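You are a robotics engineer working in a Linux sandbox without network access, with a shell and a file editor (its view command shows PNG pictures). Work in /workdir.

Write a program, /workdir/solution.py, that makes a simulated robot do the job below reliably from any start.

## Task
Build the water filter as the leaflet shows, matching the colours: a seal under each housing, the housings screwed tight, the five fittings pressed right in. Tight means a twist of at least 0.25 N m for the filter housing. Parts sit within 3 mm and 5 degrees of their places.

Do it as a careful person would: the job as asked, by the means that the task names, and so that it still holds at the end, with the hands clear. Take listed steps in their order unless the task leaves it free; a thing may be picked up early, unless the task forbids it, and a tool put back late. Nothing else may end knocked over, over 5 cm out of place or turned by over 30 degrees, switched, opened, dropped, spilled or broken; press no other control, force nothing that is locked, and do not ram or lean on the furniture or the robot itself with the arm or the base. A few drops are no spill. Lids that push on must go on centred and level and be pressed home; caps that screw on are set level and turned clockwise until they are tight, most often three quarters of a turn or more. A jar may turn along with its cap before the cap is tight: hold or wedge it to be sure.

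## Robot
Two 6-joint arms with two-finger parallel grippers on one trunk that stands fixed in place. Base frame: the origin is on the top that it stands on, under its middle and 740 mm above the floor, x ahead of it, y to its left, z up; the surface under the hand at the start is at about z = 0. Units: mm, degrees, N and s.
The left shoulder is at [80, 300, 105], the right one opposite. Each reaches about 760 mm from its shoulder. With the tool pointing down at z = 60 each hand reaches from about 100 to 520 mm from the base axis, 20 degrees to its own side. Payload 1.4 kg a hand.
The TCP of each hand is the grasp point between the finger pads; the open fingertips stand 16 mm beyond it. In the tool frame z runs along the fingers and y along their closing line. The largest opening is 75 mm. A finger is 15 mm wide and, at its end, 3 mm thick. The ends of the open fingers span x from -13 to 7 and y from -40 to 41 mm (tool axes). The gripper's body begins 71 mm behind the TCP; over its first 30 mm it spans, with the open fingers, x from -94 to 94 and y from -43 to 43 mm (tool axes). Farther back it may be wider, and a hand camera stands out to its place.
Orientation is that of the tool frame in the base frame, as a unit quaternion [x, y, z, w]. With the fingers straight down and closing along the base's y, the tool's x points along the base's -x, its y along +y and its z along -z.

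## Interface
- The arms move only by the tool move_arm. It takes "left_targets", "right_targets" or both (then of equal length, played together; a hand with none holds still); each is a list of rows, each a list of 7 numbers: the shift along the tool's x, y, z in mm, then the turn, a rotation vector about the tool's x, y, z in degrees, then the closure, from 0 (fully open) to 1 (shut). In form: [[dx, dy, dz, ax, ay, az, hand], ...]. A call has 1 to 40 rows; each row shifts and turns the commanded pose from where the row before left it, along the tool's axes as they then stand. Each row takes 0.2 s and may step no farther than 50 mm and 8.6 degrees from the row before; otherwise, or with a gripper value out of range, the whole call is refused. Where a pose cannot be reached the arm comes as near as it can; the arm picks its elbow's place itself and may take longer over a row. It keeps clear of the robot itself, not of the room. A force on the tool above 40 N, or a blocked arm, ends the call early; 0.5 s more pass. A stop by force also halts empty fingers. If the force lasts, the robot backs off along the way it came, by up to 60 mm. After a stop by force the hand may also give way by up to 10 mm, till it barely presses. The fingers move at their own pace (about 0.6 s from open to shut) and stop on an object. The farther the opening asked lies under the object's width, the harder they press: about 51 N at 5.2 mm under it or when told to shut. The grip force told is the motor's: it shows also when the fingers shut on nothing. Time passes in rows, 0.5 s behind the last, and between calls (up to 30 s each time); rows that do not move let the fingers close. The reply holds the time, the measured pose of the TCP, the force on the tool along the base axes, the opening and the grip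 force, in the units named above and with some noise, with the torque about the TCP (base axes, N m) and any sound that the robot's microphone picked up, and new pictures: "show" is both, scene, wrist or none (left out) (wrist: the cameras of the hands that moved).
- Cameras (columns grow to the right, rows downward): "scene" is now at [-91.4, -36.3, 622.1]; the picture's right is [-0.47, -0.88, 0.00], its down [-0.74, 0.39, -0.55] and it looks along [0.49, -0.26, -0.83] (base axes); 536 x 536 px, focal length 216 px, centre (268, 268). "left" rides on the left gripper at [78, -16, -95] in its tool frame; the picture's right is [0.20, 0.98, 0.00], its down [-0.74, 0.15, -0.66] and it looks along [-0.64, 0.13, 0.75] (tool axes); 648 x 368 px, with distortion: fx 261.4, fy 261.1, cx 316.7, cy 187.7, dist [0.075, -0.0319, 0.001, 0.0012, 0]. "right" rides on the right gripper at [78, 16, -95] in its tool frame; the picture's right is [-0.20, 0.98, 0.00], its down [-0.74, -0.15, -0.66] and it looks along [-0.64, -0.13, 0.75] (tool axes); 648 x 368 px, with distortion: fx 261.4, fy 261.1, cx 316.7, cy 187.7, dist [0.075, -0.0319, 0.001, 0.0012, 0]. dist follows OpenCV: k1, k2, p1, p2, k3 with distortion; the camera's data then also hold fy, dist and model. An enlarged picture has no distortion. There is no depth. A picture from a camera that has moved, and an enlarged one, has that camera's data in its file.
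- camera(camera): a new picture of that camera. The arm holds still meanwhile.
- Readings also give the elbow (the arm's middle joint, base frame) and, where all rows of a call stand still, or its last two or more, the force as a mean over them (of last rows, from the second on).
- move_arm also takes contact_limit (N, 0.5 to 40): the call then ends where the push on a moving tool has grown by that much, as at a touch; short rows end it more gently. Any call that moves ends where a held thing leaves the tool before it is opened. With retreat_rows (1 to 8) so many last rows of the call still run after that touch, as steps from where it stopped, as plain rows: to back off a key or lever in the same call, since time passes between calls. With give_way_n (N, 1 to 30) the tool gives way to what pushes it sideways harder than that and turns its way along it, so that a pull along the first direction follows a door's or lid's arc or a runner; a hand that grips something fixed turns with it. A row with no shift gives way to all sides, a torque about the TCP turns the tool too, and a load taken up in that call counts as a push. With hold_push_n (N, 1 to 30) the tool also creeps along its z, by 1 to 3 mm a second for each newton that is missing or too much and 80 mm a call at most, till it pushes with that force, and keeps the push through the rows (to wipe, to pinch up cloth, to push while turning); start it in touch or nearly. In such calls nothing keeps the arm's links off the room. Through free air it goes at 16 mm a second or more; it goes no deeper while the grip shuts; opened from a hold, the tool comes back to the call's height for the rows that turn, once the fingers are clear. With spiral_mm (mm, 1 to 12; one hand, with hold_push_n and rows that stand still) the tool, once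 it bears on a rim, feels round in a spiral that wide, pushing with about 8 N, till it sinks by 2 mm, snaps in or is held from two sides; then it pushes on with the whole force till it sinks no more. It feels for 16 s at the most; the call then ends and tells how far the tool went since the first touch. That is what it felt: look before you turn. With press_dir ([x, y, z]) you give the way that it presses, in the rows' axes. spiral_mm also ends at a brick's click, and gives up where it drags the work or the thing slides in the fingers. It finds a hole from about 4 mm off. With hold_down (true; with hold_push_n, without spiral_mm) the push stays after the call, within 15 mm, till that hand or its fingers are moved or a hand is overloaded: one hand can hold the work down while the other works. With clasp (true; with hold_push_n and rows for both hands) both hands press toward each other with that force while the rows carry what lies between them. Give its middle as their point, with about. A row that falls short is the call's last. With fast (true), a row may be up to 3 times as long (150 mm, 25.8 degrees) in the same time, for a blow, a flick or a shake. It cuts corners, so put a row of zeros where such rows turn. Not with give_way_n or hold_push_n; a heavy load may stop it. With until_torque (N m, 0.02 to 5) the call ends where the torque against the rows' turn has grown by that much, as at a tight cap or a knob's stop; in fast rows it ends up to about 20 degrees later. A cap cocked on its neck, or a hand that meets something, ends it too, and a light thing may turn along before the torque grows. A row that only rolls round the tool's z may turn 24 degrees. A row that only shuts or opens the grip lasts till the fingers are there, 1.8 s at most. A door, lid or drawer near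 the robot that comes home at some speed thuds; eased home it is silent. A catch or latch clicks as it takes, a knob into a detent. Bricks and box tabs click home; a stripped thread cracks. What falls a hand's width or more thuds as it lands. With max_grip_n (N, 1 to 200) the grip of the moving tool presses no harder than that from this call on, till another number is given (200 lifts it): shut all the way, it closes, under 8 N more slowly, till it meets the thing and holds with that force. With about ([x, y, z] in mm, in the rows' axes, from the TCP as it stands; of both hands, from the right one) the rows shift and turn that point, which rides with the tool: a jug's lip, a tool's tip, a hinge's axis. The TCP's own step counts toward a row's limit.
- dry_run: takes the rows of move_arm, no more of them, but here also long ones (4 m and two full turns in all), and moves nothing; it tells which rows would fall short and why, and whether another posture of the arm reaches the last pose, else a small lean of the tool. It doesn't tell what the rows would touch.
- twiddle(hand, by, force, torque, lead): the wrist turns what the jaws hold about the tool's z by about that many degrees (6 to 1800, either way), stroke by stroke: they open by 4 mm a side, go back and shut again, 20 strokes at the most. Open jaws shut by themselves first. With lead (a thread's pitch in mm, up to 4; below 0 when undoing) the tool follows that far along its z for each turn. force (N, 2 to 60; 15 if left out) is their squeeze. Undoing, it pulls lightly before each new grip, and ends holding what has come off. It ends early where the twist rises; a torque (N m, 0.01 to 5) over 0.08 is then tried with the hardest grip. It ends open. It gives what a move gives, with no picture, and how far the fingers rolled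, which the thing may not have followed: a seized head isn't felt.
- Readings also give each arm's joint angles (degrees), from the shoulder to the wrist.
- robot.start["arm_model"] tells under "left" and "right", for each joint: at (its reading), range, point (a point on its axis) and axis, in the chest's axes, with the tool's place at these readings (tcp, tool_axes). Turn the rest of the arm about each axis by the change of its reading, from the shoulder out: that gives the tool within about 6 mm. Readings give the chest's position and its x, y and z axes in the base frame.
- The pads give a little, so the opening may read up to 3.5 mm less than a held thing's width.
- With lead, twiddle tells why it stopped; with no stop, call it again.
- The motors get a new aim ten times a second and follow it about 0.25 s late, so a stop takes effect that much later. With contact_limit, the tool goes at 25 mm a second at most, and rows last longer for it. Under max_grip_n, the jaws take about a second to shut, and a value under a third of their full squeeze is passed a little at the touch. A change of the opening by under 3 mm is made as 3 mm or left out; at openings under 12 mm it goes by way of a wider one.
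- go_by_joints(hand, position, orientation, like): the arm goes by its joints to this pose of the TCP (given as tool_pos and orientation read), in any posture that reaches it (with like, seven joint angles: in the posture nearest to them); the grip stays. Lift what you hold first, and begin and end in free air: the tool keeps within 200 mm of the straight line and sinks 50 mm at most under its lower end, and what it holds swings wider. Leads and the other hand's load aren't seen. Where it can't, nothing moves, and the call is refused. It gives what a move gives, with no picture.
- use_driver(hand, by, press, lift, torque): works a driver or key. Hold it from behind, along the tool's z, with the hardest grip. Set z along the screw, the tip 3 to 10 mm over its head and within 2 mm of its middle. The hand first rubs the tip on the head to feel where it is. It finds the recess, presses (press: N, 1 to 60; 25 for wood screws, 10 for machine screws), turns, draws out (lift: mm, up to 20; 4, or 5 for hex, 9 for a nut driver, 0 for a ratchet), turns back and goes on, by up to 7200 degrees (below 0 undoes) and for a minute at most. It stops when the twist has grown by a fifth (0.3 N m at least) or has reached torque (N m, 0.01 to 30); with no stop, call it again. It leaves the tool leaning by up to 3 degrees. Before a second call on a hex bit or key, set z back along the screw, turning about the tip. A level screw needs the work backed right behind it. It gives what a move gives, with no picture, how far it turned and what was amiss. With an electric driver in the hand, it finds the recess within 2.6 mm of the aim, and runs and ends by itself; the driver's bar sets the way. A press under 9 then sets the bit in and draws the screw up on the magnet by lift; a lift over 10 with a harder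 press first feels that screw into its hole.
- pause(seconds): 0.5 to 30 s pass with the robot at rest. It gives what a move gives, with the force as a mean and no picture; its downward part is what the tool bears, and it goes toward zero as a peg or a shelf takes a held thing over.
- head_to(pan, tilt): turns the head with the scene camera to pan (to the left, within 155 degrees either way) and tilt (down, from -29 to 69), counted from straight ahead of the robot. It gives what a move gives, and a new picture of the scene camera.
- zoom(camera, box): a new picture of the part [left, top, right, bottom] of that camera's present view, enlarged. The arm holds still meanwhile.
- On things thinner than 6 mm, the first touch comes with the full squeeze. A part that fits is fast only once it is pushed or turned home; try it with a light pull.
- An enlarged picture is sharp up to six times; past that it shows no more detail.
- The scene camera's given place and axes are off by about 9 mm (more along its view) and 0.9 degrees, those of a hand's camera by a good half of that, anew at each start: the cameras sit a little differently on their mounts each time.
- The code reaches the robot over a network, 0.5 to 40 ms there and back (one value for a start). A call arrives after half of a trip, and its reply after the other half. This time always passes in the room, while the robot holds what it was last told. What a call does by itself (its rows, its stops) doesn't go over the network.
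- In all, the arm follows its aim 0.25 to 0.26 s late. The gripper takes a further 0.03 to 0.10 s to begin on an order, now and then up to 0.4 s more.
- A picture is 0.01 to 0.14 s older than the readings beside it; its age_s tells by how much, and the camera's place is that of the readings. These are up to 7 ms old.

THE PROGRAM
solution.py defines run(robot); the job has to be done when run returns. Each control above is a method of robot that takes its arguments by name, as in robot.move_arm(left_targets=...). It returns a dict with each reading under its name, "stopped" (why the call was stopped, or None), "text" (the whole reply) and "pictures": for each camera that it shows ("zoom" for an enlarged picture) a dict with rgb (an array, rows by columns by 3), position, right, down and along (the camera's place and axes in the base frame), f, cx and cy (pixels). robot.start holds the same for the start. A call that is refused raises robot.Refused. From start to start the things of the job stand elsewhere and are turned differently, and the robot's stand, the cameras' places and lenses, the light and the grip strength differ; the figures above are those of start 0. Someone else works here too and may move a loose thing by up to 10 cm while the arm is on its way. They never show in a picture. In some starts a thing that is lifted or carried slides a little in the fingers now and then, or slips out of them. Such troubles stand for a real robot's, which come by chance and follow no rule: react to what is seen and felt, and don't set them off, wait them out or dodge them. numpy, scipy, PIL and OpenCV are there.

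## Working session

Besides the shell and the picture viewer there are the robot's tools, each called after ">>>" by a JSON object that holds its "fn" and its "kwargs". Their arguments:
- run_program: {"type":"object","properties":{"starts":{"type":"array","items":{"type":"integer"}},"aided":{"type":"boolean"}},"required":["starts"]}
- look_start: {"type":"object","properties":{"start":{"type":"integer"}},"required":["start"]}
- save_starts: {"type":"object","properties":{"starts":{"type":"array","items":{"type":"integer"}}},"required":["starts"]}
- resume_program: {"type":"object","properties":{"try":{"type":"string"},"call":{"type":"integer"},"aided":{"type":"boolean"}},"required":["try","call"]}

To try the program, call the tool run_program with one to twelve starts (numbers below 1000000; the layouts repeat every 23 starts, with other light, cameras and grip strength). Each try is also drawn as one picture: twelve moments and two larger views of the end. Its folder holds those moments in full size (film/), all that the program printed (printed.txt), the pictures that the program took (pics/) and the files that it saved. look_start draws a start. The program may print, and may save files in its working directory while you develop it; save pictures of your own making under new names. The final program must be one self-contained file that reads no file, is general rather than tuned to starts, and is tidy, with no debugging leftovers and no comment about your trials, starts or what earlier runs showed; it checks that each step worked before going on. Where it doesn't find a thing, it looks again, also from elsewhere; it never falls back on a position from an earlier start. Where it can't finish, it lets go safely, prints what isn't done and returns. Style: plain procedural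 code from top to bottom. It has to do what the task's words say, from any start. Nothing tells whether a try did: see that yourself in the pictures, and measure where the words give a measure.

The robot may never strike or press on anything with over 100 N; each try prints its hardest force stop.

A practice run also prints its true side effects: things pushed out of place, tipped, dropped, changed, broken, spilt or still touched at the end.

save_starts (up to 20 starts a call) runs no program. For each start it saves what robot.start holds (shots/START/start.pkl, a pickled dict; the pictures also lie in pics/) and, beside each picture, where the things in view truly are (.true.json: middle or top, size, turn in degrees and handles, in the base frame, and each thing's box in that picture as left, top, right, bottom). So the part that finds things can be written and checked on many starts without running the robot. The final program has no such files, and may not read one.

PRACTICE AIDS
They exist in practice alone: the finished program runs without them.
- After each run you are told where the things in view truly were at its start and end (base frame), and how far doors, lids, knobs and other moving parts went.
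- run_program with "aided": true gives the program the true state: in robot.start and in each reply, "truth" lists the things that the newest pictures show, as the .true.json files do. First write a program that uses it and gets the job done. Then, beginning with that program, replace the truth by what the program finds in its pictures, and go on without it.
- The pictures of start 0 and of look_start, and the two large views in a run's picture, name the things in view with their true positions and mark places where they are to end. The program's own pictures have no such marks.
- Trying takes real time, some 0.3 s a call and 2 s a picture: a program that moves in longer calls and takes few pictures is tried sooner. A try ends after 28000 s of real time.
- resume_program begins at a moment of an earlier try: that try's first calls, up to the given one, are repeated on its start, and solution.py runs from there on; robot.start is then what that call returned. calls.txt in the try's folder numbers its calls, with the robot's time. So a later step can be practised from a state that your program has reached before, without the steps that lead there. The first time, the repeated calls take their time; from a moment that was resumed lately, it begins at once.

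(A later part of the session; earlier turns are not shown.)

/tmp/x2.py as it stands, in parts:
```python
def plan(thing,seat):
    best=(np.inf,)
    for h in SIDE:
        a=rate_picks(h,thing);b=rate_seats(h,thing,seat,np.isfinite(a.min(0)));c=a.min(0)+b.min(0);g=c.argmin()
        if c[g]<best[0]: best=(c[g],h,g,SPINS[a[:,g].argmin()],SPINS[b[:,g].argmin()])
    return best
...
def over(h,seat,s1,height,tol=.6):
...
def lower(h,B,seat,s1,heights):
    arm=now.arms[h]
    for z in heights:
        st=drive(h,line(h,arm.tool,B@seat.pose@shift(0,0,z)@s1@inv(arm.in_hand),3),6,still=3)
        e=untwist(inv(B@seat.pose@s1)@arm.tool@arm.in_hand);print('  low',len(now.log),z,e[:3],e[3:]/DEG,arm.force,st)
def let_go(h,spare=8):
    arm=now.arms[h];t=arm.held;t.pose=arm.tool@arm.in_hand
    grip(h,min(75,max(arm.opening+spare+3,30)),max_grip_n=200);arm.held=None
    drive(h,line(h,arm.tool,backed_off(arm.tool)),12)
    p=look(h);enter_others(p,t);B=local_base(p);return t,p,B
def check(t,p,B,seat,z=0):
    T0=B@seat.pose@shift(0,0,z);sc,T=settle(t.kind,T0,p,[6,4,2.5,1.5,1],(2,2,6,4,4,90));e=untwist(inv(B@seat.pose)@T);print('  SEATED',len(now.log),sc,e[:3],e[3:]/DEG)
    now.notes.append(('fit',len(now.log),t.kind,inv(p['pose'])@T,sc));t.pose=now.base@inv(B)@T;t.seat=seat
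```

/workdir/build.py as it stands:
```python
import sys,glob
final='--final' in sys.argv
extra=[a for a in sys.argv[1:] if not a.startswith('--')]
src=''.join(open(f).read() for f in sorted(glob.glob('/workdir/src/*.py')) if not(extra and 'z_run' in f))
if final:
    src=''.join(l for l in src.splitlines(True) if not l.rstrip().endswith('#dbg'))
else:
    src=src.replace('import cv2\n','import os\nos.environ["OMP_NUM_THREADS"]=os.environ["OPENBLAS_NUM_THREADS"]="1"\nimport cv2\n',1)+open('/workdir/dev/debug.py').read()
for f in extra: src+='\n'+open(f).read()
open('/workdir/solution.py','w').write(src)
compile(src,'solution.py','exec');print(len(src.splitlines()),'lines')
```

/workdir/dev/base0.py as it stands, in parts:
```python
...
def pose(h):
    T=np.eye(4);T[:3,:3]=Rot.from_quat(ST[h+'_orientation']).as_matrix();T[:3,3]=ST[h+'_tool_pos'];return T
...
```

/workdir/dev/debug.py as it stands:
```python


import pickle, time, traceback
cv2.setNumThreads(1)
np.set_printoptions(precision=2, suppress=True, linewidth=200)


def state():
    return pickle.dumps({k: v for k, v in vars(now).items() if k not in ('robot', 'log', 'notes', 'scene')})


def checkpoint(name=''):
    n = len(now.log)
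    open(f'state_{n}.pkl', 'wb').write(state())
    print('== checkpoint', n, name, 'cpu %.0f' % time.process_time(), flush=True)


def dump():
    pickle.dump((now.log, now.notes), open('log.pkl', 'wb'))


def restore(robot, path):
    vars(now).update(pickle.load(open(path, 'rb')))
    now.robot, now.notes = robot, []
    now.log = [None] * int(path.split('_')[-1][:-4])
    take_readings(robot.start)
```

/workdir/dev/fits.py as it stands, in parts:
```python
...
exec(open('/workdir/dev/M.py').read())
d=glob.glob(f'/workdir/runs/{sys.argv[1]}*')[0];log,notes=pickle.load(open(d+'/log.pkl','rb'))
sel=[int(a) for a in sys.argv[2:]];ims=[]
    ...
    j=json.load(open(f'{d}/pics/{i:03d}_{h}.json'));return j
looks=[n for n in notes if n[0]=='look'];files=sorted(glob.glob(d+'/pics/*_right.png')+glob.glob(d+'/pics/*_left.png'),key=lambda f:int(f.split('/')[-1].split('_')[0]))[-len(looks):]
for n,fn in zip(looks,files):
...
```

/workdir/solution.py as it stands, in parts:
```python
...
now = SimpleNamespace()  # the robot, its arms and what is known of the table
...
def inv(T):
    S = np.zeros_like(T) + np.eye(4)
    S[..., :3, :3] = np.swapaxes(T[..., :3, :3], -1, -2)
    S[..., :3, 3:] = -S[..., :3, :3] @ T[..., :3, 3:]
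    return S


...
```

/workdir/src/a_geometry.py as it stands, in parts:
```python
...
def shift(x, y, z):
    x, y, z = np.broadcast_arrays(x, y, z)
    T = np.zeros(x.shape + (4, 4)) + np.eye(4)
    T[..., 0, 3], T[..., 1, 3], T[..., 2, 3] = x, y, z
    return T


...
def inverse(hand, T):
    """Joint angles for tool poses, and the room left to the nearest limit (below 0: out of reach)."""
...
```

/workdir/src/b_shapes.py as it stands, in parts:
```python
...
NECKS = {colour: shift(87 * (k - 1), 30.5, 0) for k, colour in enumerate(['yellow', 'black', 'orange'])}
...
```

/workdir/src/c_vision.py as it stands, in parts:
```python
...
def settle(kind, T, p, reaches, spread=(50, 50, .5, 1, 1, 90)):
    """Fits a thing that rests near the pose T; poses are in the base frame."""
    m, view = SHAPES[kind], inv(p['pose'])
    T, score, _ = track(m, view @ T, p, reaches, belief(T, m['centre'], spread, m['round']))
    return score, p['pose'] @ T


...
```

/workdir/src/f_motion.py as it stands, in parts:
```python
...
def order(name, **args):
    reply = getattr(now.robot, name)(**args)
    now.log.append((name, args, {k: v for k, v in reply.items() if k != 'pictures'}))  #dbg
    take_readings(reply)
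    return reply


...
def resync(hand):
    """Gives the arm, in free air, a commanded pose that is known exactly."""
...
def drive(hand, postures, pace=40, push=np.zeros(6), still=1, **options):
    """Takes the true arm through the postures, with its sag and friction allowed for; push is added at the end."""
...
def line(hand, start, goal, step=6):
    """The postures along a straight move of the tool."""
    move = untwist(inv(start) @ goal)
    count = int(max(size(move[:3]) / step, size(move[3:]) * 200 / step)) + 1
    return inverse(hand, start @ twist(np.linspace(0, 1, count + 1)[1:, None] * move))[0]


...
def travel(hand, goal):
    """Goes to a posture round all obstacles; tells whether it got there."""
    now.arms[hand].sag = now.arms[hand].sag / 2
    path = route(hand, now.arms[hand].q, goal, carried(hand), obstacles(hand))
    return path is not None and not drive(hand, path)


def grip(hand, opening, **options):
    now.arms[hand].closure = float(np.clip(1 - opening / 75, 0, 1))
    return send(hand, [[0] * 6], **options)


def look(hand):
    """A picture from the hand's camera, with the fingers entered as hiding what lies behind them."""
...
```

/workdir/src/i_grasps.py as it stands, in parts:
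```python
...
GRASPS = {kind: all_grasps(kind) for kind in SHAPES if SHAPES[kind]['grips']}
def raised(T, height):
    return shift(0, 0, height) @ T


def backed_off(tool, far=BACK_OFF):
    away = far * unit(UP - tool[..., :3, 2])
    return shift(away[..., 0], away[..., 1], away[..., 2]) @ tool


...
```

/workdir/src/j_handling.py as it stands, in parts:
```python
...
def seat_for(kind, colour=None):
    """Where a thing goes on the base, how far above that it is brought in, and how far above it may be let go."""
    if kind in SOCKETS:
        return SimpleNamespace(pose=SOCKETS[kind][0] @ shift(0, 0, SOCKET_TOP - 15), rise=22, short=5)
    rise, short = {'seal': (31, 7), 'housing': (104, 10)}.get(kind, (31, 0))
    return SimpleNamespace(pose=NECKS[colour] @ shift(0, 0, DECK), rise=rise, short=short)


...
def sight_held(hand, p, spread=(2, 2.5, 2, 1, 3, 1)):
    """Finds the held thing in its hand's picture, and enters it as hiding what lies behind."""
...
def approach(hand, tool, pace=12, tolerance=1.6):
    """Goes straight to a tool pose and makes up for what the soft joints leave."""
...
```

```bash
cd /workdir; cat > /tmp/x3.py <<'E'
def run(robot):
    restore(robot,'/workdir/runs/011_start1/state_48.pkl')
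    try:
        for h,a in now.arms.items():
            a.off_centre=0.;resync(h)
        for t,col,o in zip([t for t in now.things if t.kind=='seal'],NECKS,(56,54.5,53)):
            t.pose[2,3]=16;seat=seat_for('seal',col)
            c,h,g,s0,s1=plan(t,seat);arm=now.arms[h];G=GRASPS['seal'][0][g]
            print('PLAN',c,h,'lean',np.degrees(np.arctan2(G[2,0],-G[2,2])),inv(G)[:3,3])
            grip(h,73)
            assert travel(h,inverse(h,backed_off(t.pose@s0@G))[0])
            p=look(h);sc,T=settle('seal',t.pose,p,[10,6,4,2.5,1.5,1]);print(T[:3,3],sc)
            T[2,3]=16;tool=T@s0@G;approach(h,backed_off(tool,25),20,99);approach(h,tool)
            grip(h,o);r=order('pause',seconds=.6);print('GRIP',o,arm.opening,r[h+'_grip_force'])
            arm.held,arm.in_hand,t.pose=t,inv(G),None
            st=drive(h,line(h,arm.tool,raised(arm.tool,28)),12);r=order('pause',seconds=.6);print('LIFT',st,arm.opening,r[h+'_grip_force'])
            if sight_held(h,look(h))<.3 or st: arm.held=None;resync(h);continue
            B=over(h,seat,s1,18);lower(h,B,seat,s1,(13,8));look(h)
            t,p,B=let_go(h);check(t,p,B,seat);checkpoint(col)
    finally: dump()
E
python build.py /tmp/x2.py /tmp/x3.py
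```

```text
1292 lines
```

>>> {"fn": "resume_program", "kwargs": {"try": "runs/011_start1", "call": 48}}

```text
start 1: the program ran to its end; ended at 158 s after 35 calls; force stops 0; side effects: wf seal2 is still touched; picture: runs/014_start1/film.png
truly, at the start (base frame, mm): filter base middle [293.0, -115.0, 27.0], turned -90.0 degrees; seal ring middle [426.0, -28.0, 19.0], turned 90.0 degrees; sediment cartridge middle [80.0, -90.0, 48.0], turned 79.0 degrees; seal ring middle [426.0, -115.0, 19.0], turned 90.0 degrees; carbon cartridge middle [501.0, -214.0, 48.0], turned 77.0 degrees; seal ring middle [426.0, -202.0, 19.0], turned 90.0 degrees; resin cartridge middle [510.0, -76.0, 48.0], turned 26.0 degrees; filter housing middle [281.0, 70.0, 28.0], turned 170.0 degrees; filter housing middle [237.0, 186.0, 53.0], turned 96.0 degrees; filter housing middle [449.0, 120.0, 28.0], turned -97.0 degrees; inlet elbow middle [519.0, -154.0, 8.0], turned 31.0 degrees; drain bung middle [514.0, -5.0, 11.0], turned -12.0 degrees; tap knob middle [623.0, -351.0, 15.0], turned 110.0 degrees; swan spout middle [242.0, -347.0, 75.0], turned -99.0 degrees; pilot nozzle middle [398.0, 300.0, 38.0], turned 90.0 degrees; flame probe middle [398.0, 258.0, 38.0], turned 90.0 degrees
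truly, at the end (base frame, mm): filter base middle [293.0, -115.0, 27.0], turned -90.0 degrees; seal ring middle [423.0, -29.0, 19.0], turned 90.0 degrees; sediment cartridge middle [80.0, -90.0, 48.0], turned 79.0 degrees; seal ring middle [422.0, -117.0, 19.0], turned 90.0 degrees; carbon cartridge middle [501.0, -214.0, 48.0], turned 77.0 degrees; seal ring middle [424.0, -203.0, 19.0], turned 90.0 degrees; resin cartridge middle [510.0, -76.0, 48.0], turned 26.0 degrees; filter housing middle [281.0, 70.0, 28.0], turned 170.0 degrees; filter housing middle [237.0, 186.0, 53.0], turned 96.0 degrees; filter housing middle [449.0, 120.0, 28.0], turned -97.0 degrees; inlet elbow middle [519.0, -154.0, 8.0], turned 31.0 degrees; pressure gauge middle [148.0, -361.0, 19.0], turned -110.0 degrees; drain bung middle [514.0, -5.0, 11.0], turned -12.0 degrees; tap knob middle [623.0, -351.0, 15.0], turned 110.0 degrees; swan spout middle [242.0, -347.0, 75.0], turned -99.0 degrees; seal board middle [424.0, -116.0, 9.0], turned -90.0 degrees
PLAN 7.0593750360844725 right lean -7.016709298534876e-15 [ 0.   0.  12.5]
[ 424.51 -119.89   15.55] 0.561392184334688
  app 54 [-0.57 -0.41 -3.  ] [ 0.07  0.52 -0.07  0.11 -0.19  0.2 ] [ 3.   2.1 -0.2]
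  app 55 [-0.13 -0.06  1.18] [ 0.05 -0.27  0.18 -0.03 -0.11 -0.33] [ 0.  -0.3  0.8]
GRIP 56 56.6 3.8
STOP 58 stopped in row 3 (right hand): the held thing left the tool; the commanded pose is now the measured one 
LIFT stopped in row 3 (right hand): the held thing left the tool; the commanded pose is now the measured one 56.2 0.0
  held 60 0.49 [ 0.86  0.26  1.84  0.83 -3.97 -2.68]
PLAN 7.708248607308418 right lean -9.999999999999996 [ 0.43  0.   12.46]
[424.93 -32.71  15.43] 0.5495859100056679
  app 65 [-0.37  0.79  1.97] [ 0.1   0.03 -0.51  0.41 -0.03  0.25] [ 0.3 -0.4  1.2]
  app 66 [-1.16 -0.24  1.  ] [ 0.08 -0.24  0.19  0.1  -0.05  0.14] [ 0.3 -0.4  1.1]
GRIP 54.5 56.9 14.4
STOP 69 stopped in row 4 (right hand): the held thing left the tool; the commanded pose is now the measured one 
LIFT stopped in row 4 (right hand): the held thing left the tool; the commanded pose is now the measured one 54.0 0.0
  held 71 0.29 [ 1.33  1.33  2.86 -0.08  3.01 -3.15]
PLAN 6.964697938752774 right lean -7.016709298534876e-15 [ 0.   0.  12.5]
[ 423.2  -206.95   15.32] 0.6015909815343986
  app 76 [-0.56  0.35 -0.57] [ 0.07  0.26 -0.25  0.32  0.04  0.17] [3.2 0.7 0.6]
  app 77 [-1.1   0.92  0.1 ] [ 0.22  0.01 -0.02  0.2  -0.05  0.17] [-0.1  0.3  1.7]
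GRIP 53 56.6 20.3
STOP 80 stopped in row 3 (right hand): the held thing left the tool; the commanded pose is now the measured one 
LIFT stopped in row 3 (right hand): the held thing left the tool; the commanded pose is now the measured one 52.8 0.5
  held 82 0.38 [ 2.3   0.8   1.09  0.45 -3.89 -9.84]
```

```bash
cd /workdir; python dev/fits.py 014; python - <<'E'
import pickle
log,notes=pickle.load(open('/workdir/runs/014_start1/log.pkl','rb'))
for i,l in enumerate(log):
    if l and 55<=i<=58 or l and i in (66,67,68): print(i+1,l[0],{k:(v if k!='right_targets' else [[round(x,2) for x in r] for r in v]) for k,v in l[1].items()});print(l[2]['text'][:900]);print()
E
```

```text
56 move_arm {'right_targets': [[0.0, 0.0, 0.0, 0.0, 0.0, 0.0, 0.25]]}
time_s: 126.4
left_tool_pos: [300.2, 300.3, 514.9]
left_orientation: [-0.029, 0.705, -0.013, 0.709]
left_ft_force: [1.0, -1.1, 0.5]
left_mean force: [0.19, -0.15, 0.38]
left_wrist_torque: [0.0, -0.05, 0.04]
left_opening: 74.9
left_grip_force: 0.0
left_joint angles: [0.7, -30.4, 0.0, 71.0, 49.2, 92.0, 3.4]
left_elbow: [-54.0, 301.0, 332.7]
right_tool_pos: [425.2, -112.1, 29.8]
right_orientation: [0.885, -0.465, -0.005, 0.002]
right_ft_force: [0.2, -0.3, 2.3]
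right_mean force: [0.95, 0.2, 1.67]
right_wrist_torque: [0.06, 0.1, -0.04]
right_opening: 56.6
right_grip_force: 2.6
right_joint angles: [33.2, 33.0, 0.0, 83.6, 63.9, 89.6, -91.4]
right_elbow: [197.0, -210.1, 326.9]
right joints allow a turn about the tool's z of: [220.0, -20.0]
chest position: [0.1, 0.0, 105.1]
chest axes: [[1.0, 0.0, 0.0], [0.0, 1.0, 0.0], [0.0, 0.0, 1.0]]
head pan, tilt: [-15.0, 56.0]

57 pause {'seconds': 0.6}
time_s: 127.5
left_tool_pos: [300.2, 300.3, 514.9]
left_orientation: [-0.029, 0.705, -0.013, 0.709]
left_ft_force: [0.3, 0.6, 0.2]
left_mean force: [0.03, -0.1, 0.3]
left_wrist_torque: [0.03, 0.0, -0.02]
left_opening: 74.9
left_grip_force: 0.2
left_joint angles: [0.7, -30.4, 0.0, 71.0, 49.2, 92.0, 3.4]
left_elbow: [-54.0, 301.0, 332.7]
right_tool_pos: [425.2, -112.1, 29.8]
right_orientation: [0.885, -0.465, -0.005, 0.002]
right_ft_force: [-0.3, 0.2, 2.6]
right_mean force: [0.15, 0.1, 2.65]
right_wrist_torque: [0.02, 0.06, -0.02]
right_opening: 56.6
right_grip_force: 3.8
right_joint angles: [33.2, 33.0, 0.0, 83.6, 63.9, 89.6, -91.4]
right_elbow: [197.0, -210.1, 326.9]
chest position: [0.1, 0.0, 105.1]
chest axes: [[1.0, 0.0, 0.0], [0.0, 1.0, 0.0], [0.0, 0.0, 1.0]]
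head pan, tilt: [-15.0, 56.0]

58 move_arm {'right_targets': [[-0.06, -0.67, -9.63, 0.62, 0.1, -0.19, 0.25], [-0.05, -0.52, -9.64, 0.62, 0.1, -0.19, 0.25], [0.0, 0.12, -5.6, 0.0, 0.0, 0.0, 0.25], [0.0, 0.12, -5.6, 0.0, 0.0, 0.0, 0.25], [0.0, 0.12, -5.6, 0.0, 0.0, 0.0, 0.25], [0.0, 0.12, -5.6, 0.0, 0.0, 0.0, 0.25], [0.0, 0.0, 0.0, 0.0, 0.0, 0.0, 0.25]]}
time_s: 128.3
left_tool_pos: [300.2, 300.3, 514.9]
left_orientation: [-0.029, 0.705, -0.013, 0.709]
left_ft_force: [0.2, 0.4, 0.3]
left_wrist_torque: [0.04, 0.02, 0.0]
left_opening: 74.9
left_grip_force: 0.1
left_joint angles: [0.7, -30.4, 0.0, 71.0, 49.2, 92.0, 3.4]
left_elbow: [-54.0, 301.0, 332.7]
right_tool_pos: [424.1, -112.6, 33.7]
right_orientation: [0.885, -0.465, -0.006, 0.005]
right_ft_force: [-0.2, -1.0, -3.1]
right_wrist_torque: [0.09, 0.05, 0.0]
right_opening: 56.2
right_grip_force: 1.2
right_joint angles: [33.3, 32.8, 0.0, 82.9, 65.1, 89.6, -91.4]
right_elbow: [196.0, -210.1, 327.1]
right joints allow a turn about the tool's z of: [220.0, -20.0]
chest position: [0.1, 0.0, 105.1]
chest axes: [[1.0, 0.0, 0.0], [0.0, 1.0, 0.0], [0.0, 0.0, 1.0]]
head pan, tilt: [-15.0, 56.0]
stopped in row 3 (right hand): the held thing left the tool; the commanded pose is now the measured one

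59 pause {'seconds': 0.6}
time_s: 129.4
left_tool_pos: [301.3, 300.3, 514.5]
left_orientation: [-0.029, 0.706, -0.013, 0.708]
left_ft_force: [-0.1, 0.4, 0.5]
left_mean force: [0.09, -0.08, 0.5]
left_wrist_torque: [-0.03, -0.01, -0.01]
left_opening: 74.9
left_grip_force: 0.0
left_joint angles: [0.7, -30.3, 0.0, 71.0, 49.2, 92.0, 3.4]
left_elbow: [-53.0, 301.1, 332.9]
right_tool_pos: [424.5, -112.7, 32.9]
right_orientation: [0.885, -0.465, -0.006, 0.005]
right_ft_force: [0.5, -0.5, 0.1]
right_mean force: [0.02, -0.05, -0.26]
right_wrist_torque: [0.03, 0.0, 0.03]
right_opening: 56.2
right_grip_force: 0.0
right_joint angles: [33.2, 32.9, 0.0, 83.0, 65.0, 89.6, -91.4]
right_elbow: [197.0, -211.1, 326.9]
chest position: [0.1, 0.0, 105.1]
chest axes: [[1.0, 0.0, 0.0], [0.0, 1.0, 0.0], [0.0, 0.0, 1.0]]
head pan, tilt: [-15.0, 56.0]

67 move_arm {'right_targets': [[0.0, 0.0, 0.0, 0.0, 0.0, 0.0, 0.27]]}
time_s: 139.4
left_tool_pos: [301.2, 300.3, 514.5]
left_orientation: [-0.029, 0.706, -0.013, 0.708]
left_ft_force: [0.7, 0.1, -0.1]
left_mean force: [0.03, -0.18, 0.41]
left_wrist_torque: [0.02, -0.02, 0.0]
left_opening: 74.9
left_grip_force: 0.1
left_joint angles: [0.7, -30.3, 0.0, 71.0, 49.2, 92.0, 3.4]
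left_elbow: [-53.0, 301.1, 332.9]
right_tool_pos: [423.7, -27.2, 30.8]
right_orientation: [0.706, -0.703, -0.063, -0.053]
right_ft_force: [-1.0, 0.2, 1.4]
right_mean force: [-0.41, -0.94, 1.85]
right_wrist_torque: [0.04, 0.05, -0.01]
right_opening: 56.9
right_grip_force: 14.2
right_joint angles: [38.3, 45.3, 0.0, 61.8, 67.6, 82.1, -51.6]
right_elbow: [223.0, -171.1, 291.0]
right joints allow a turn about the tool's z of: [170.0, -60.0]
chest position: [0.1, 0.0, 105.1]
chest axes: [[1.0, 0.0, 0.0], [0.0, 1.0, 0.0], [0.0, 0.0, 1.0]]
head pan, tilt: [-15.0, 56.0]

68 pause {'seconds': 0.6}
time_s: 140.6
left_tool_pos: [301.2, 300.3, 514.5]
left_orientation: [-0.029, 0.706, -0.013, 0.708]
left_ft_force: [0.5, -0.6, 0.9]
left_mean force: [-0.07, -0.08, 0.35]
left_wrist_torque: [-0.01, 0.02, 0.02]
left_opening: 74.9
left_grip_force: 0.0
left_joint angles: [0.7, -30.3, 0.0, 71.0, 49.2, 92.0, 3.4]
left_elbow: [-53.0, 301.1, 332.9]
right_tool_pos: [423.7, -27.2, 30.8]
right_orientation: [0.706, -0.703, -0.063, -0.053]
right_ft_force: [-0.3, -1.1, 0.9]
right_mean force: [-0.24, -0.96, 2.09]
right_wrist_torque: [0.07, 0.08, -0.03]
right_opening: 56.9
right_grip_force: 14.4
right_joint angles: [38.3, 45.3, 0.0, 61.8, 67.6, 82.1, -51.6]
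right_elbow: [223.0, -171.1, 291.0]
chest position: [0.1, 0.0, 105.1]
chest axes: [[1.0, 0.0, 0.0], [0.0, 1.0, 0.0], [0.0, 0.0, 1.0]]
head pan, tilt: [-15.0, 56.0]

69 move_arm {'right_targets': [[-0.34, 0.98, -5.2, -0.14, 0.13, 0.01, 0.27], [-0.28, 1.07, -5.21, -0.14, 0.13, 0.01, 0.27], [-0.83, 0.12, -5.54, -0.0, 0.0, 0.0, 0.27], [-0.83, 0.12, -5.54, -0.0, 0.0, 0.0, 0.27], [-0.82, 0.12, -5.53, -0.0, 0.0, 0.0, 0.27], [-0.82, 0.12, -5.53, -0.0, 0.0, 0.0, 0.27], [0.0, 0.0, 0.0, 0.0, 0.0, 0.0, 0.27]]}
time_s: 142.0
left_tool_pos: [301.2, 300.1, 514.6]
left_orientation: [-0.029, 0.706, -0.013, 0.708]
left_ft_force: [0.9, 0.7, 1.1]
left_wrist_torque: [-0.02, 0.03, -0.03]
left_opening: 74.9
left_grip_force: 0.1
left_joint angles: [0.8, -30.3, 0.0, 71.0, 49.2, 92.0, 3.4]
left_elbow: [-53.0, 301.9, 333.1]
right_tool_pos: [423.3, -28.0, 39.9]
right_orientation: [0.707, -0.703, -0.062, -0.05]
right_ft_force: [0.1, 0.7, -0.2]
right_wrist_torque: [0.01, 0.01, 0.01]
right_opening: 54.0
right_grip_force: 0.1
right_joint angles: [38.3, 45.3, 0.0, 59.9, 69.9, 82.3, -51.6]
right_elbow: [223.0, -171.1, 291.0]
right joints allow a turn about the tool's z of: [170.0, -60.0]
chest position: [0.1, 0.0, 105.1]
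chest axes: [[1.0, 0.0, 0.0], [0.0, 1.0, 0.0], [0.0, 0.0, 1.0]]
head pan, tilt: [-15.0, 56.0]
stopped in row 4 (right hand): the held thing left the tool; the commanded pose is now the measured one
```

View /tmp/a.png

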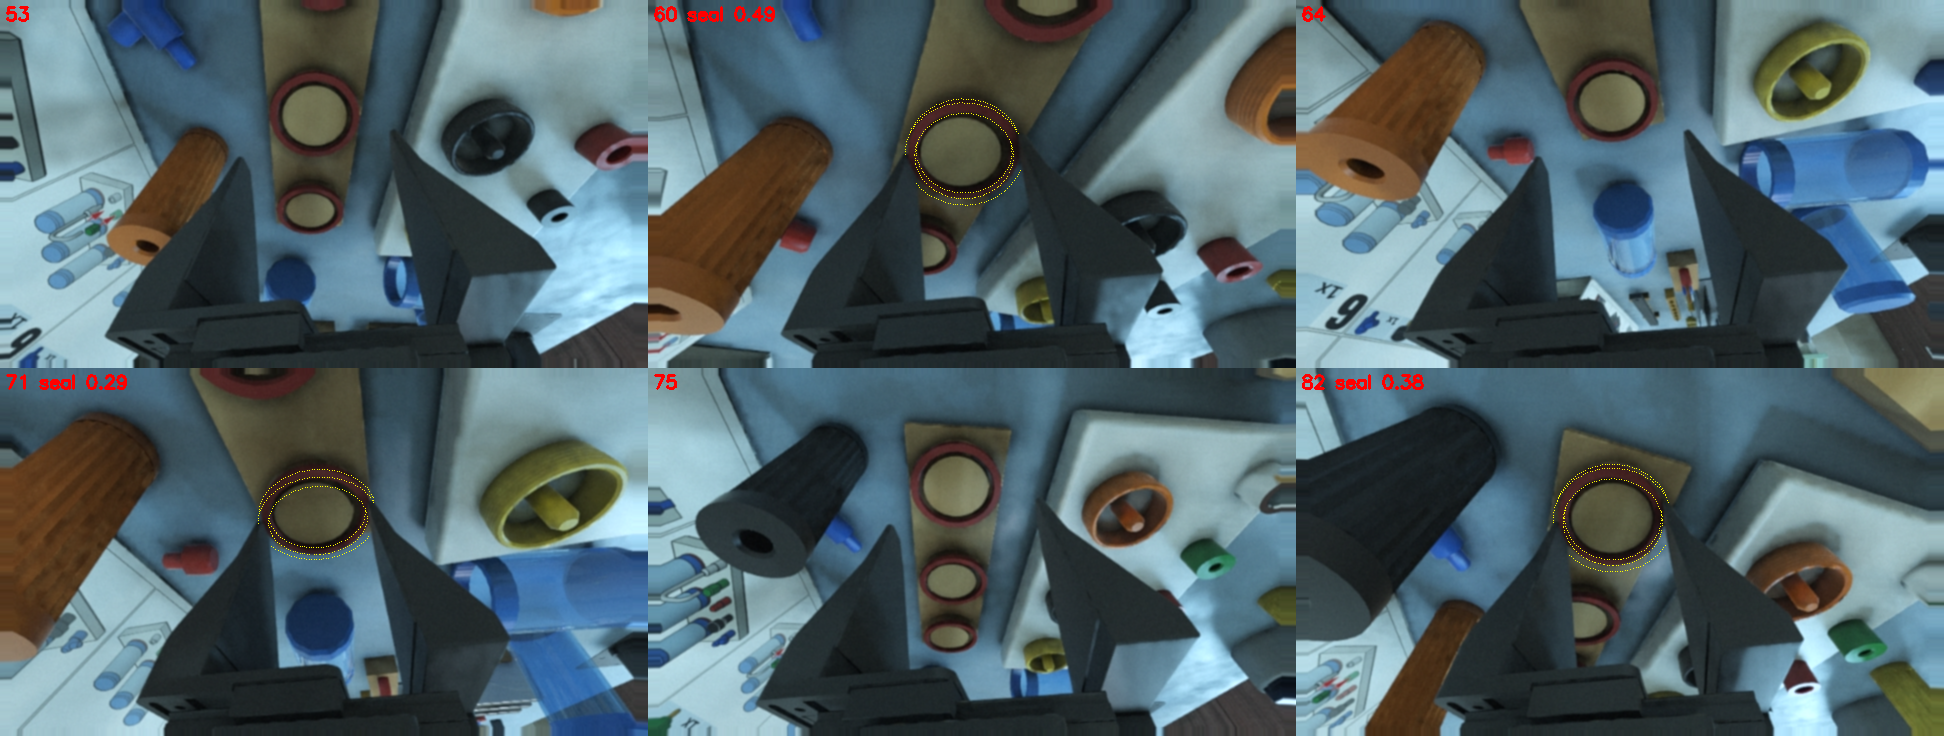

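```bash
cd /workdir; cat runs/012_start1/printed.txt | cut -c1-200 | head -40; python - <<'E'
import cv2,numpy as np
ims=[]
for n in (72,79,86,92,95,98):
    im=cv2.imread(f'/workdir/runs/013_start1/pics/{n:03d}_right.png')[80:240,225:405];ims.append(cv2.resize(np.clip(im*1.8,0,255).astype(np.uint8),None,fx=3.5,fy=3.5,interpolation=cv2.INTER_CUBIC))
cv2.imwrite('/tmp/a.png',np.vstack([np.hstack(ims[:3]),np.hstack(ims[3:])]))
E
python - <<'E'
import json
for t in json.load(open('/workdir/shots/1/pics/000_scene.true.json')) if 1 else []:
    print(t) if 'seal' in str(t) else 0
E
```

```text
right [ 0.32 -0.38  0.33 -0.84 -0.08  0.59]
 -29.7, 0.0, 69.3, 48.7, 88.0, -1.0]
right_elbow: [-50.9, -296.7, 333.9]
chest position: [0.1, 0.0, 105.1]
chest axes: [[1.0, 0.0, 0.0], [0.0, 1.0, 0.0], [0.0, 0.0, 1.0]]
head pan, tilt: [-15.0, 56.0] 111.9 [ 0.15 -0.11  0.07 -0.12 -0.07  0.08]
left [ 0.99  0.03 -0.33 -0.31 -0.26 -0.56]
 -29.7, 0.0, 69.3, 48.7, 88.0, -1.0]
right_elbow: [-50.9, -296.7, 333.9]
chest position: [0.1, 0.0, 105.1]
chest axes: [[1.0, 0.0, 0.0], [0.0, 1.0, 0.0], [0.0, 0.0, 1.0]]
head pan, tilt: [-15.0, 56.0] 112.7 [ 0.14 -0.22  0.03 -0.13 -0.05 -0.07]
PLAN seal 7.513540817740209 right lean -7.016709298534876e-15 [ 0.   0.  12.5]
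  seen 53 0.6243246421260168 [-1.52  0.7  -2.38] [ 424.37 -118.37   15.26]
  app 54 [0.81 1.64 1.15] [ 0.13  0.16 -0.53  0.27  0.03 -0.36] [0.2 0.3 0.8]
  app 55 [1.05 1.7  1.62] [ 0.09 -0.07 -0.31  0.06  0.11 -0.46] [ 0.1 -0.2  0.9]
  app 56 [-0.48 -0.14 -1.12] [ 0.08  0.03  0.25 -0.21 -0.16  0.16] [0.8 0.3 1.1]
  app 57 [-1.65 -0.25 -1.15] [-0.    0.04  0.19  0.13  0.25 -0.09] [-3.1 -1.  -0.3]
  grip 58 51.6 58
STOP 59 stopped in row 6 (right hand): the held thing left the tool; the commanded pose is now the measured one 
  held 60 0.07 [ 0.45 -0.14 -0.37  0.01 -1.1   3.46]
  held 62 0.04 [ -0.06   0.49   0.06   0.06   0.08 -11.04]
  base 62 0.49 [ 0.26 -0.12 -0.49 -0.28 -0.02  0.2 ]
  OFF [ 1.85 -2.38 37.51] [-0.32 -0.06 -0.36]
  pin 63 [ 1.36 -2.82  6.89] [-0.26 -0.59 -0.7   1.16 -0.34  0.32] [ 1.  1.  1. -1.  1. -1.]
  pin 64 [ 2.56 -3.39  6.92] [-0.17 -0.56 -0.64  1.06 -0.95  0.19] [ 1.  1.  1. -1.  1. -1.]
  pin 65 [ 2.71 -1.68  7.07] [ 0.04 -0.91 -0.14  0.28 -1.09  0.03] [ 1.  1.  1. -1.  1. -1.]
  pin 66 [ 2.31 -1.54  6.55] [-0.12 -0.8  -0.26  0.36 -0.63  0.24] [ 1.  1.  1. -1.  1. -1.]
  held 67 0.06 [-0.45 -1.06 -0.27 -0.05 -0.24 -0.95]
  base 67 0.50 [-1.04 -1.56 -1.96 -0.62  0.06  0.23]
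  OFF [-4.35  0.68 27.12] [-0.72  1.05 -0.39]
  pin 68 [ 3.27 -2.16  7.7 ] [-0.11 -0.53 -0.84  1.   -1.03  0.15] [ 1.  1.  1. -1.  1. -1.]
  pin 69 [ 3.07 -2.06  7.4 ] [-0.07 -0.52 -0.78  0.93 -1.03  0.21] [ 1.  1.  1. -1.  1. -1.]
  pin 70 [ 3.03 -2.13  7.2 ] [-0.02 -0.86 -0.23  0.42 -1.15  0.01] [ 1.  1.  1. -1.  1. -1.]
  pin 71 [ 2.91 -1.89  6.98] [-0.07 -0.95 -0.08  0.2  -0.96  0.19] [ 1.  1.  1. -1.  1. -1.]
  held 72 0.05 [-0.43 -0.43 -0.11 -0.03  0.5  10.31]
  base 72 0.47 [-1.82 -1.99 -2.91 -0.79  0.04  0.35]
  OFF [-4.19  0.73 27.1 ] [-0.82  1.19 -0.37]
  low 73 12 [-4.    2.55 23.04] [-0.24  1.24 -0.14] [-0.2 -3.3 27. ] None
  low 74 7 [-3.8   3.06 21.27] [-0.08  1.52  0.08] [-0.3 -3.7 28.4] None
```

View /tmp/a.png

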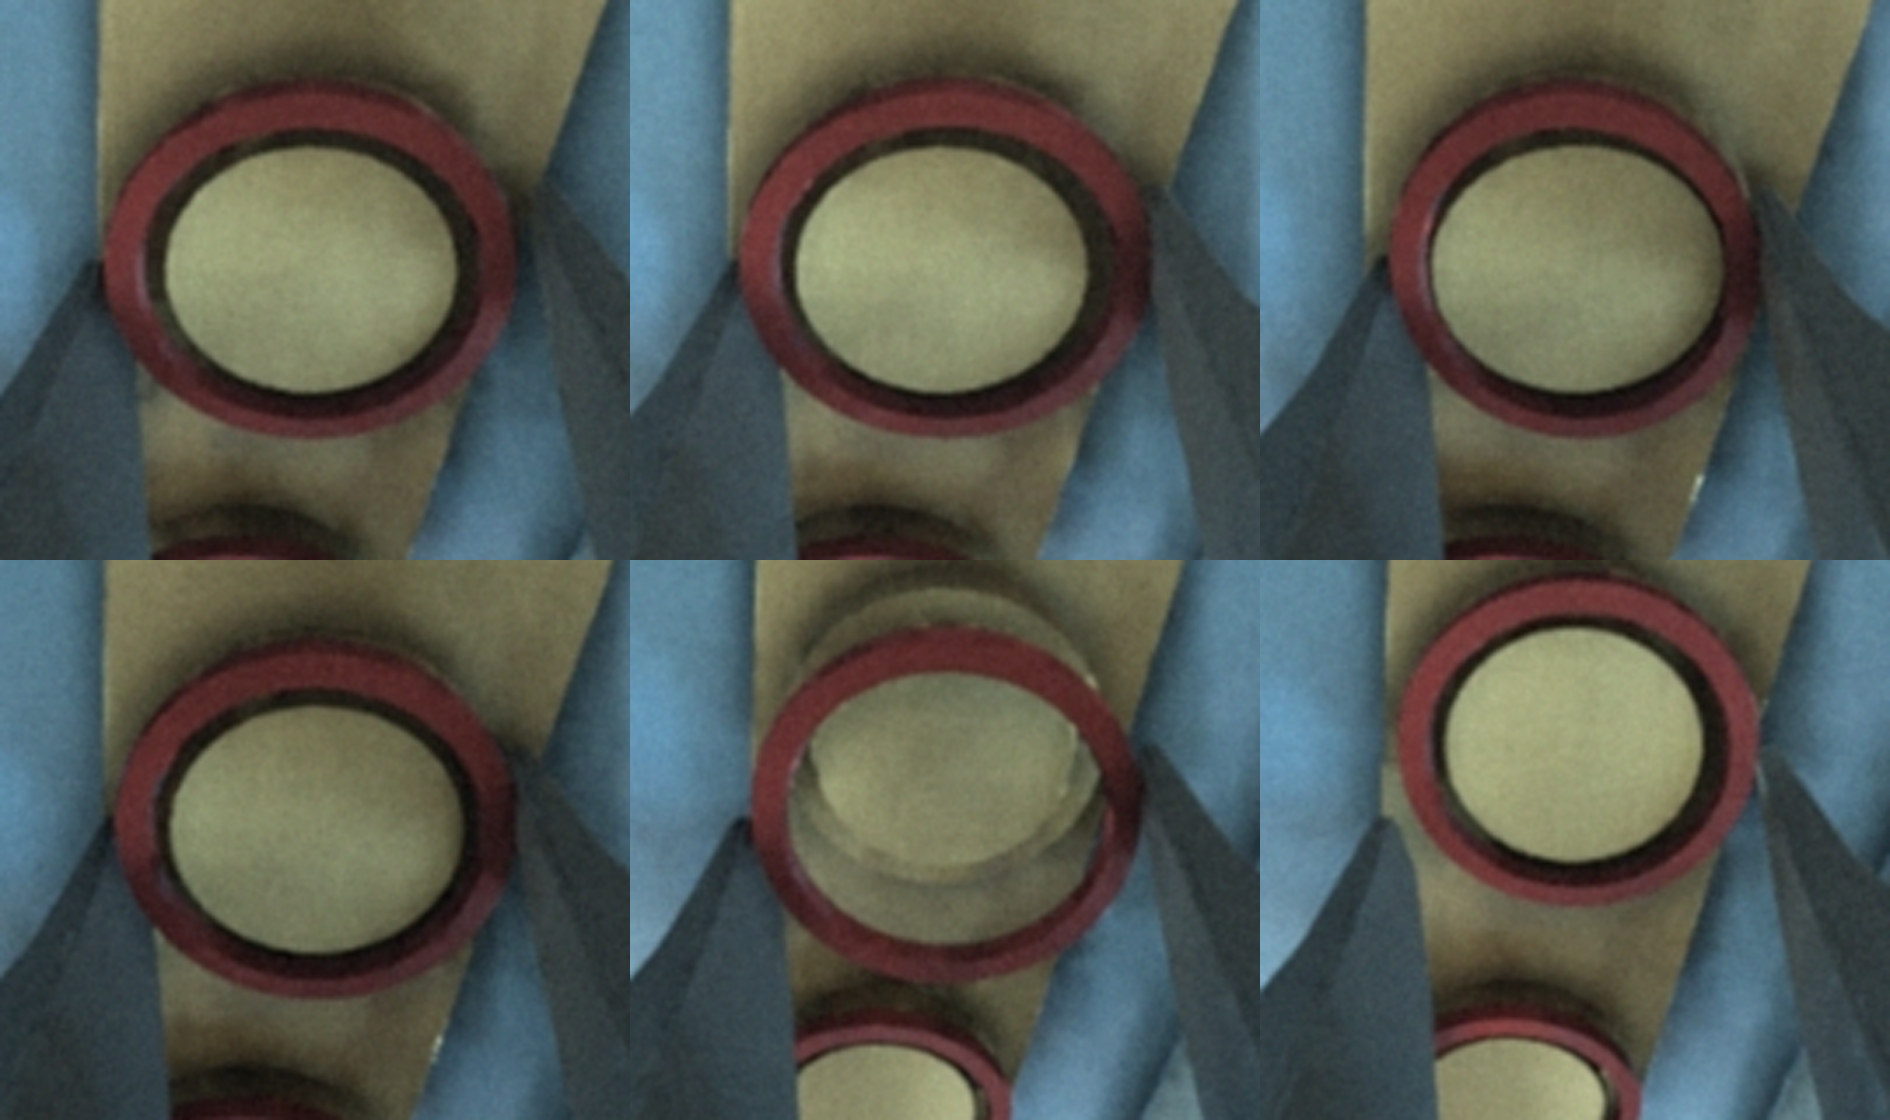

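```bash
cd /workdir; cat > /tmp/x3.py <<'E'
def run(robot):
    restore(robot,'/workdir/runs/011_start1/state_48.pkl')
    try:
        for h,a in now.arms.items():
            a.off_centre=0.;resync(h)
        for t,col,seq in zip([t for t in now.things if t.kind=='seal'],NECKS,([(55,200)],[(50,200),(55,200)],[(55,2)])):
            t.pose[2,3]=16;seat=seat_for('seal',col)
            c,h,g,s0,s1=plan(t,seat);arm=now.arms[h];G=GRASPS['seal'][0][g]@shift(0,0,4.5)
            grip(h,73,max_grip_n=200)
            assert travel(h,inverse(h,backed_off(t.pose@s0@G))[0])
            p=look(h);sc,T=settle('seal',t.pose,p,[10,6,4,2.5,1.5,1]);print(T[:3,3],sc)
            T[2,3]=16;tool=T@s0@G;approach(h,backed_off(tool,25),20,99);approach(h,tool)
            for o,f in seq:
                grip(h,o,max_grip_n=f);r=order('pause',seconds=1);print('GRIP',o,f,arm.opening,r[h+'_grip_force'],arm.tool[:3,3])
            look(h)
            for z in (3,8,28):
                st=drive(h,line(h,arm.tool,raised(tool,z)),4);r=order('pause',seconds=.6);print('LIFT',z,st,arm.opening,r[h+'_grip_force'],arm.tool[:3,3],arm.force);look(h)
            drive(h,line(h,arm.tool,raised(tool,1)),6);grip(h,70,max_grip_n=200);drive(h,line(h,arm.tool,raised(tool,40)),10);resync(h)
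    finally: dump()
E
python build.py /tmp/x2.py /tmp/x3.py
cat > dev/crops.py <<'E'
# usage: crops.py RUN x0 y0 x1 y1 [cols] [first] : enlarged crops of all hand pictures
import cv2,numpy as np,sys,glob
d=glob.glob(f'/workdir/runs/{sys.argv[1]}*')[0];a=[int(x) for x in sys.argv[2:]]+[4,0][len(sys.argv)-6:]
fs=sorted(glob.glob(d+'/pics/*_right.png')+glob.glob(d+'/pics/*_left.png'),key=lambda f:int(f.split('/')[-1].split('_')[0]))[a[5]:][:a[4]*4]
z=1900/a[4]/(a[2]-a[0]);ims=[]
for f in fs:
    im=cv2.resize(np.clip(cv2.imread(f)[a[1]:a[3],a[0]:a[2]]*1.6,0,255).astype(np.uint8),None,fx=z,fy=z,interpolation=cv2.INTER_CUBIC);cv2.putText(im,f.split('/')[-1][:-4],(5,20),0,.6,(0,0,255),2);ims.append(im)
ims+=[ims[0]*0]*(-len(ims)%a[4]);cv2.imwrite('/tmp/a.png',np.vstack([np.hstack(ims[i:i+a[4]]) for i in range(0,len(ims),a[4])]))
E
```

```text
1291 lines
```

>>> {"fn": "resume_program", "kwargs": {"try": "runs/011_start1", "call": 48}}

```text
start 1: the program ran to its end; ended at 204 s after 70 calls; force stops 0; side effects: none; picture: runs/015_start1/film.png
truly, at the start (base frame, mm): filter base middle [293.0, -115.0, 27.0], turned -90.0 degrees; seal ring middle [426.0, -28.0, 19.0], turned 90.0 degrees; sediment cartridge middle [80.0, -90.0, 48.0], turned 79.0 degrees; seal ring middle [426.0, -115.0, 19.0], turned 90.0 degrees; carbon cartridge middle [501.0, -214.0, 48.0], turned 77.0 degrees; seal ring middle [426.0, -202.0, 19.0], turned 90.0 degrees; resin cartridge middle [510.0, -76.0, 48.0], turned 26.0 degrees; filter housing middle [281.0, 70.0, 28.0], turned 170.0 degrees; filter housing middle [237.0, 186.0, 53.0], turned 96.0 degrees; filter housing middle [449.0, 120.0, 28.0], turned -97.0 degrees; inlet elbow middle [519.0, -154.0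, 8.0], turned 31.0 degrees; drain bung middle [514.0, -5.0, 11.0], turned -12.0 degrees; tap knob middle [623.0, -351.0, 15.0], turned 110.0 degrees; swan spout middle [242.0, -347.0, 75.0], turned -99.0 degrees; pilot nozzle middle [398.0, 300.0, 38.0], turned 90.0 degrees; flame probe middle [398.0, 258.0, 38.0], turned 90.0 degrees
truly, at the end (base frame, mm): filter base middle [293.0, -115.0, 27.0], turned -90.0 degrees; seal ring middle [422.0, -29.0, 19.0], turned 85.0 degrees; sediment cartridge middle [80.0, -90.0, 48.0], turned 79.0 degrees; seal ring middle [424.0, -116.0, 19.0], turned 89.0 degrees; carbon cartridge middle [501.0, -214.0, 48.0], turned 77.0 degrees; seal ring middle [424.0, -201.0, 19.0], turned 90.0 degrees; resin cartridge middle [510.0, -76.0, 48.0], turned 26.0 degrees; filter housing middle [281.0, 70.0, 28.0], turned 170.0 degrees; filter housing middle [237.0, 186.0, 53.0], turned 96.0 degrees; filter housing middle [449.0, 120.0, 28.0], turned -97.0 degrees; inlet elbow middle [519.0, -154.0, 8.0], turned 31.0 degrees; pressure gauge middle [148.0, -361.0, 19.0], turned -110.0 degrees; drain bung middle [514.0, -5.0, 11.0], turned -12.0 degrees; swan spout middle [242.0, -347.0, 75.0], turned -99.0 degrees; seal board middle [427.0, -116.0, 9.0], turned -91.0 degrees; fittings block middle [360.0, -336.0, 12.0], turned -99.0 degrees
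[ 424.29 -119.8    15.12] 0.5684894356366113
  app 54 [-0.91 -0.48 -5.43] [ 0.04  0.95 -0.21  0.24 -0.06  0.1 ] [1.7 1.4 0.3]
  app 55 [0.36 0.27 0.31] [ 0.05  0.17 -0.32  0.22 -0.12  0.11] [ 0.3 -0.1  0.8]
GRIP 55 200 55.2 1.3 [ 424.91 -119.08   23.8 ]
STOP 59 stopped in row 2 (right hand): the held thing left the tool; the commanded pose is now the measured one 
LIFT 3 stopped in row 2 (right hand): the held thing left the tool; the commanded pose is now the measured one 55.2 0.5 [ 425.09 -119.48   24.08] [-0.1  0.2 -0.2]
LIFT 8 None 55.2 0.2 [ 423.76 -118.61   29.28] [ 1.2 -0.3 -0.3]
LIFT 28 None 55.0 0.0 [ 423.74 -117.87   49.28] [ 1.8  0.6 -0.8]
[425.33 -32.64  15.39] 0.5374426856992736
  app 75 [ 1.98 -2.95  1.95] [-0.42 -0.1  -0.26  0.31 -0.08 -0.06] [ 0.3 -0.9  2. ]
  app 76 [ 2.8  -2.92  2.73] [-0.54 -0.07 -0.5   0.4   0.02  0.24] [ 0.4 -1.1  1.8]
  app 77 [-1.2   1.85  0.45] [ 0.34  0.02 -0.13  0.13 -0.13 -0.19] [ 0.  -1.2  1.4]
  app 78 [-0.65  1.06 -0.65] [ 0.07  0.24 -0.28  0.2   0.26 -0.05] [-0.9 -0.8  0.3]
GRIP 50 200 51.1 5.9 [425.59 -32.74  23.09]
GRIP 55 200 55.9 5.5 [425.39 -32.64  22.79]
STOP 84 stopped in row 3 (right hand): the held thing left the tool; the commanded pose is now the measured one 
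LIFT 3 stopped in row 3 (right hand): the held thing left the tool; the commanded pose is now the measured one 55.0 0.8 [425.3  -32.44  23.19] [ 0.3 -0.2 -0.2]
LIFT 8 None 55.0 0.3 [425.16 -34.18  29.14] [ 0.   0.  -1.6]
LIFT 28 None 55.0 0.0 [425.78 -34.2   49.84] [ 1.8  1.  -0.9]
[ 424.65 -207.11   15.23] 0.609727245292249
  app 100 [-0.61  0.82 -0.1 ] [ 0.01  0.03 -0.08  0.15  0.33  0.04] [2.9 0.2 1.3]
  app 101 [-0.32  1.24  1.28] [ 0.19 -0.01 -0.29  0.39  0.01 -0.03] [-0.2  0.3  1.9]
  app 102 [-0.02 -0.62 -0.52] [-0.09  0.05  0.05 -0.01  0.01 -0.14] [-0.2  0.6  1.1]
GRIP 55 2 55.0 0.0 [ 424.7  -208.68   21.48]
LIFT 3 None 55.0 0.8 [ 425.72 -207.84   27.6 ] [2.4 1.4 1.1]
LIFT 8 None 55.0 0.4 [ 423.07 -207.17   28.3 ] [-0.2  0.4 -1.2]
LIFT 28 None 55.0 0.0 [ 424.02 -206.66   48.6 ] [ 0.3  0.  -2.2]
```

```bash
cd /workdir; python dev/crops.py 015 220 70 410 250 5
```

```text
(no output)
```

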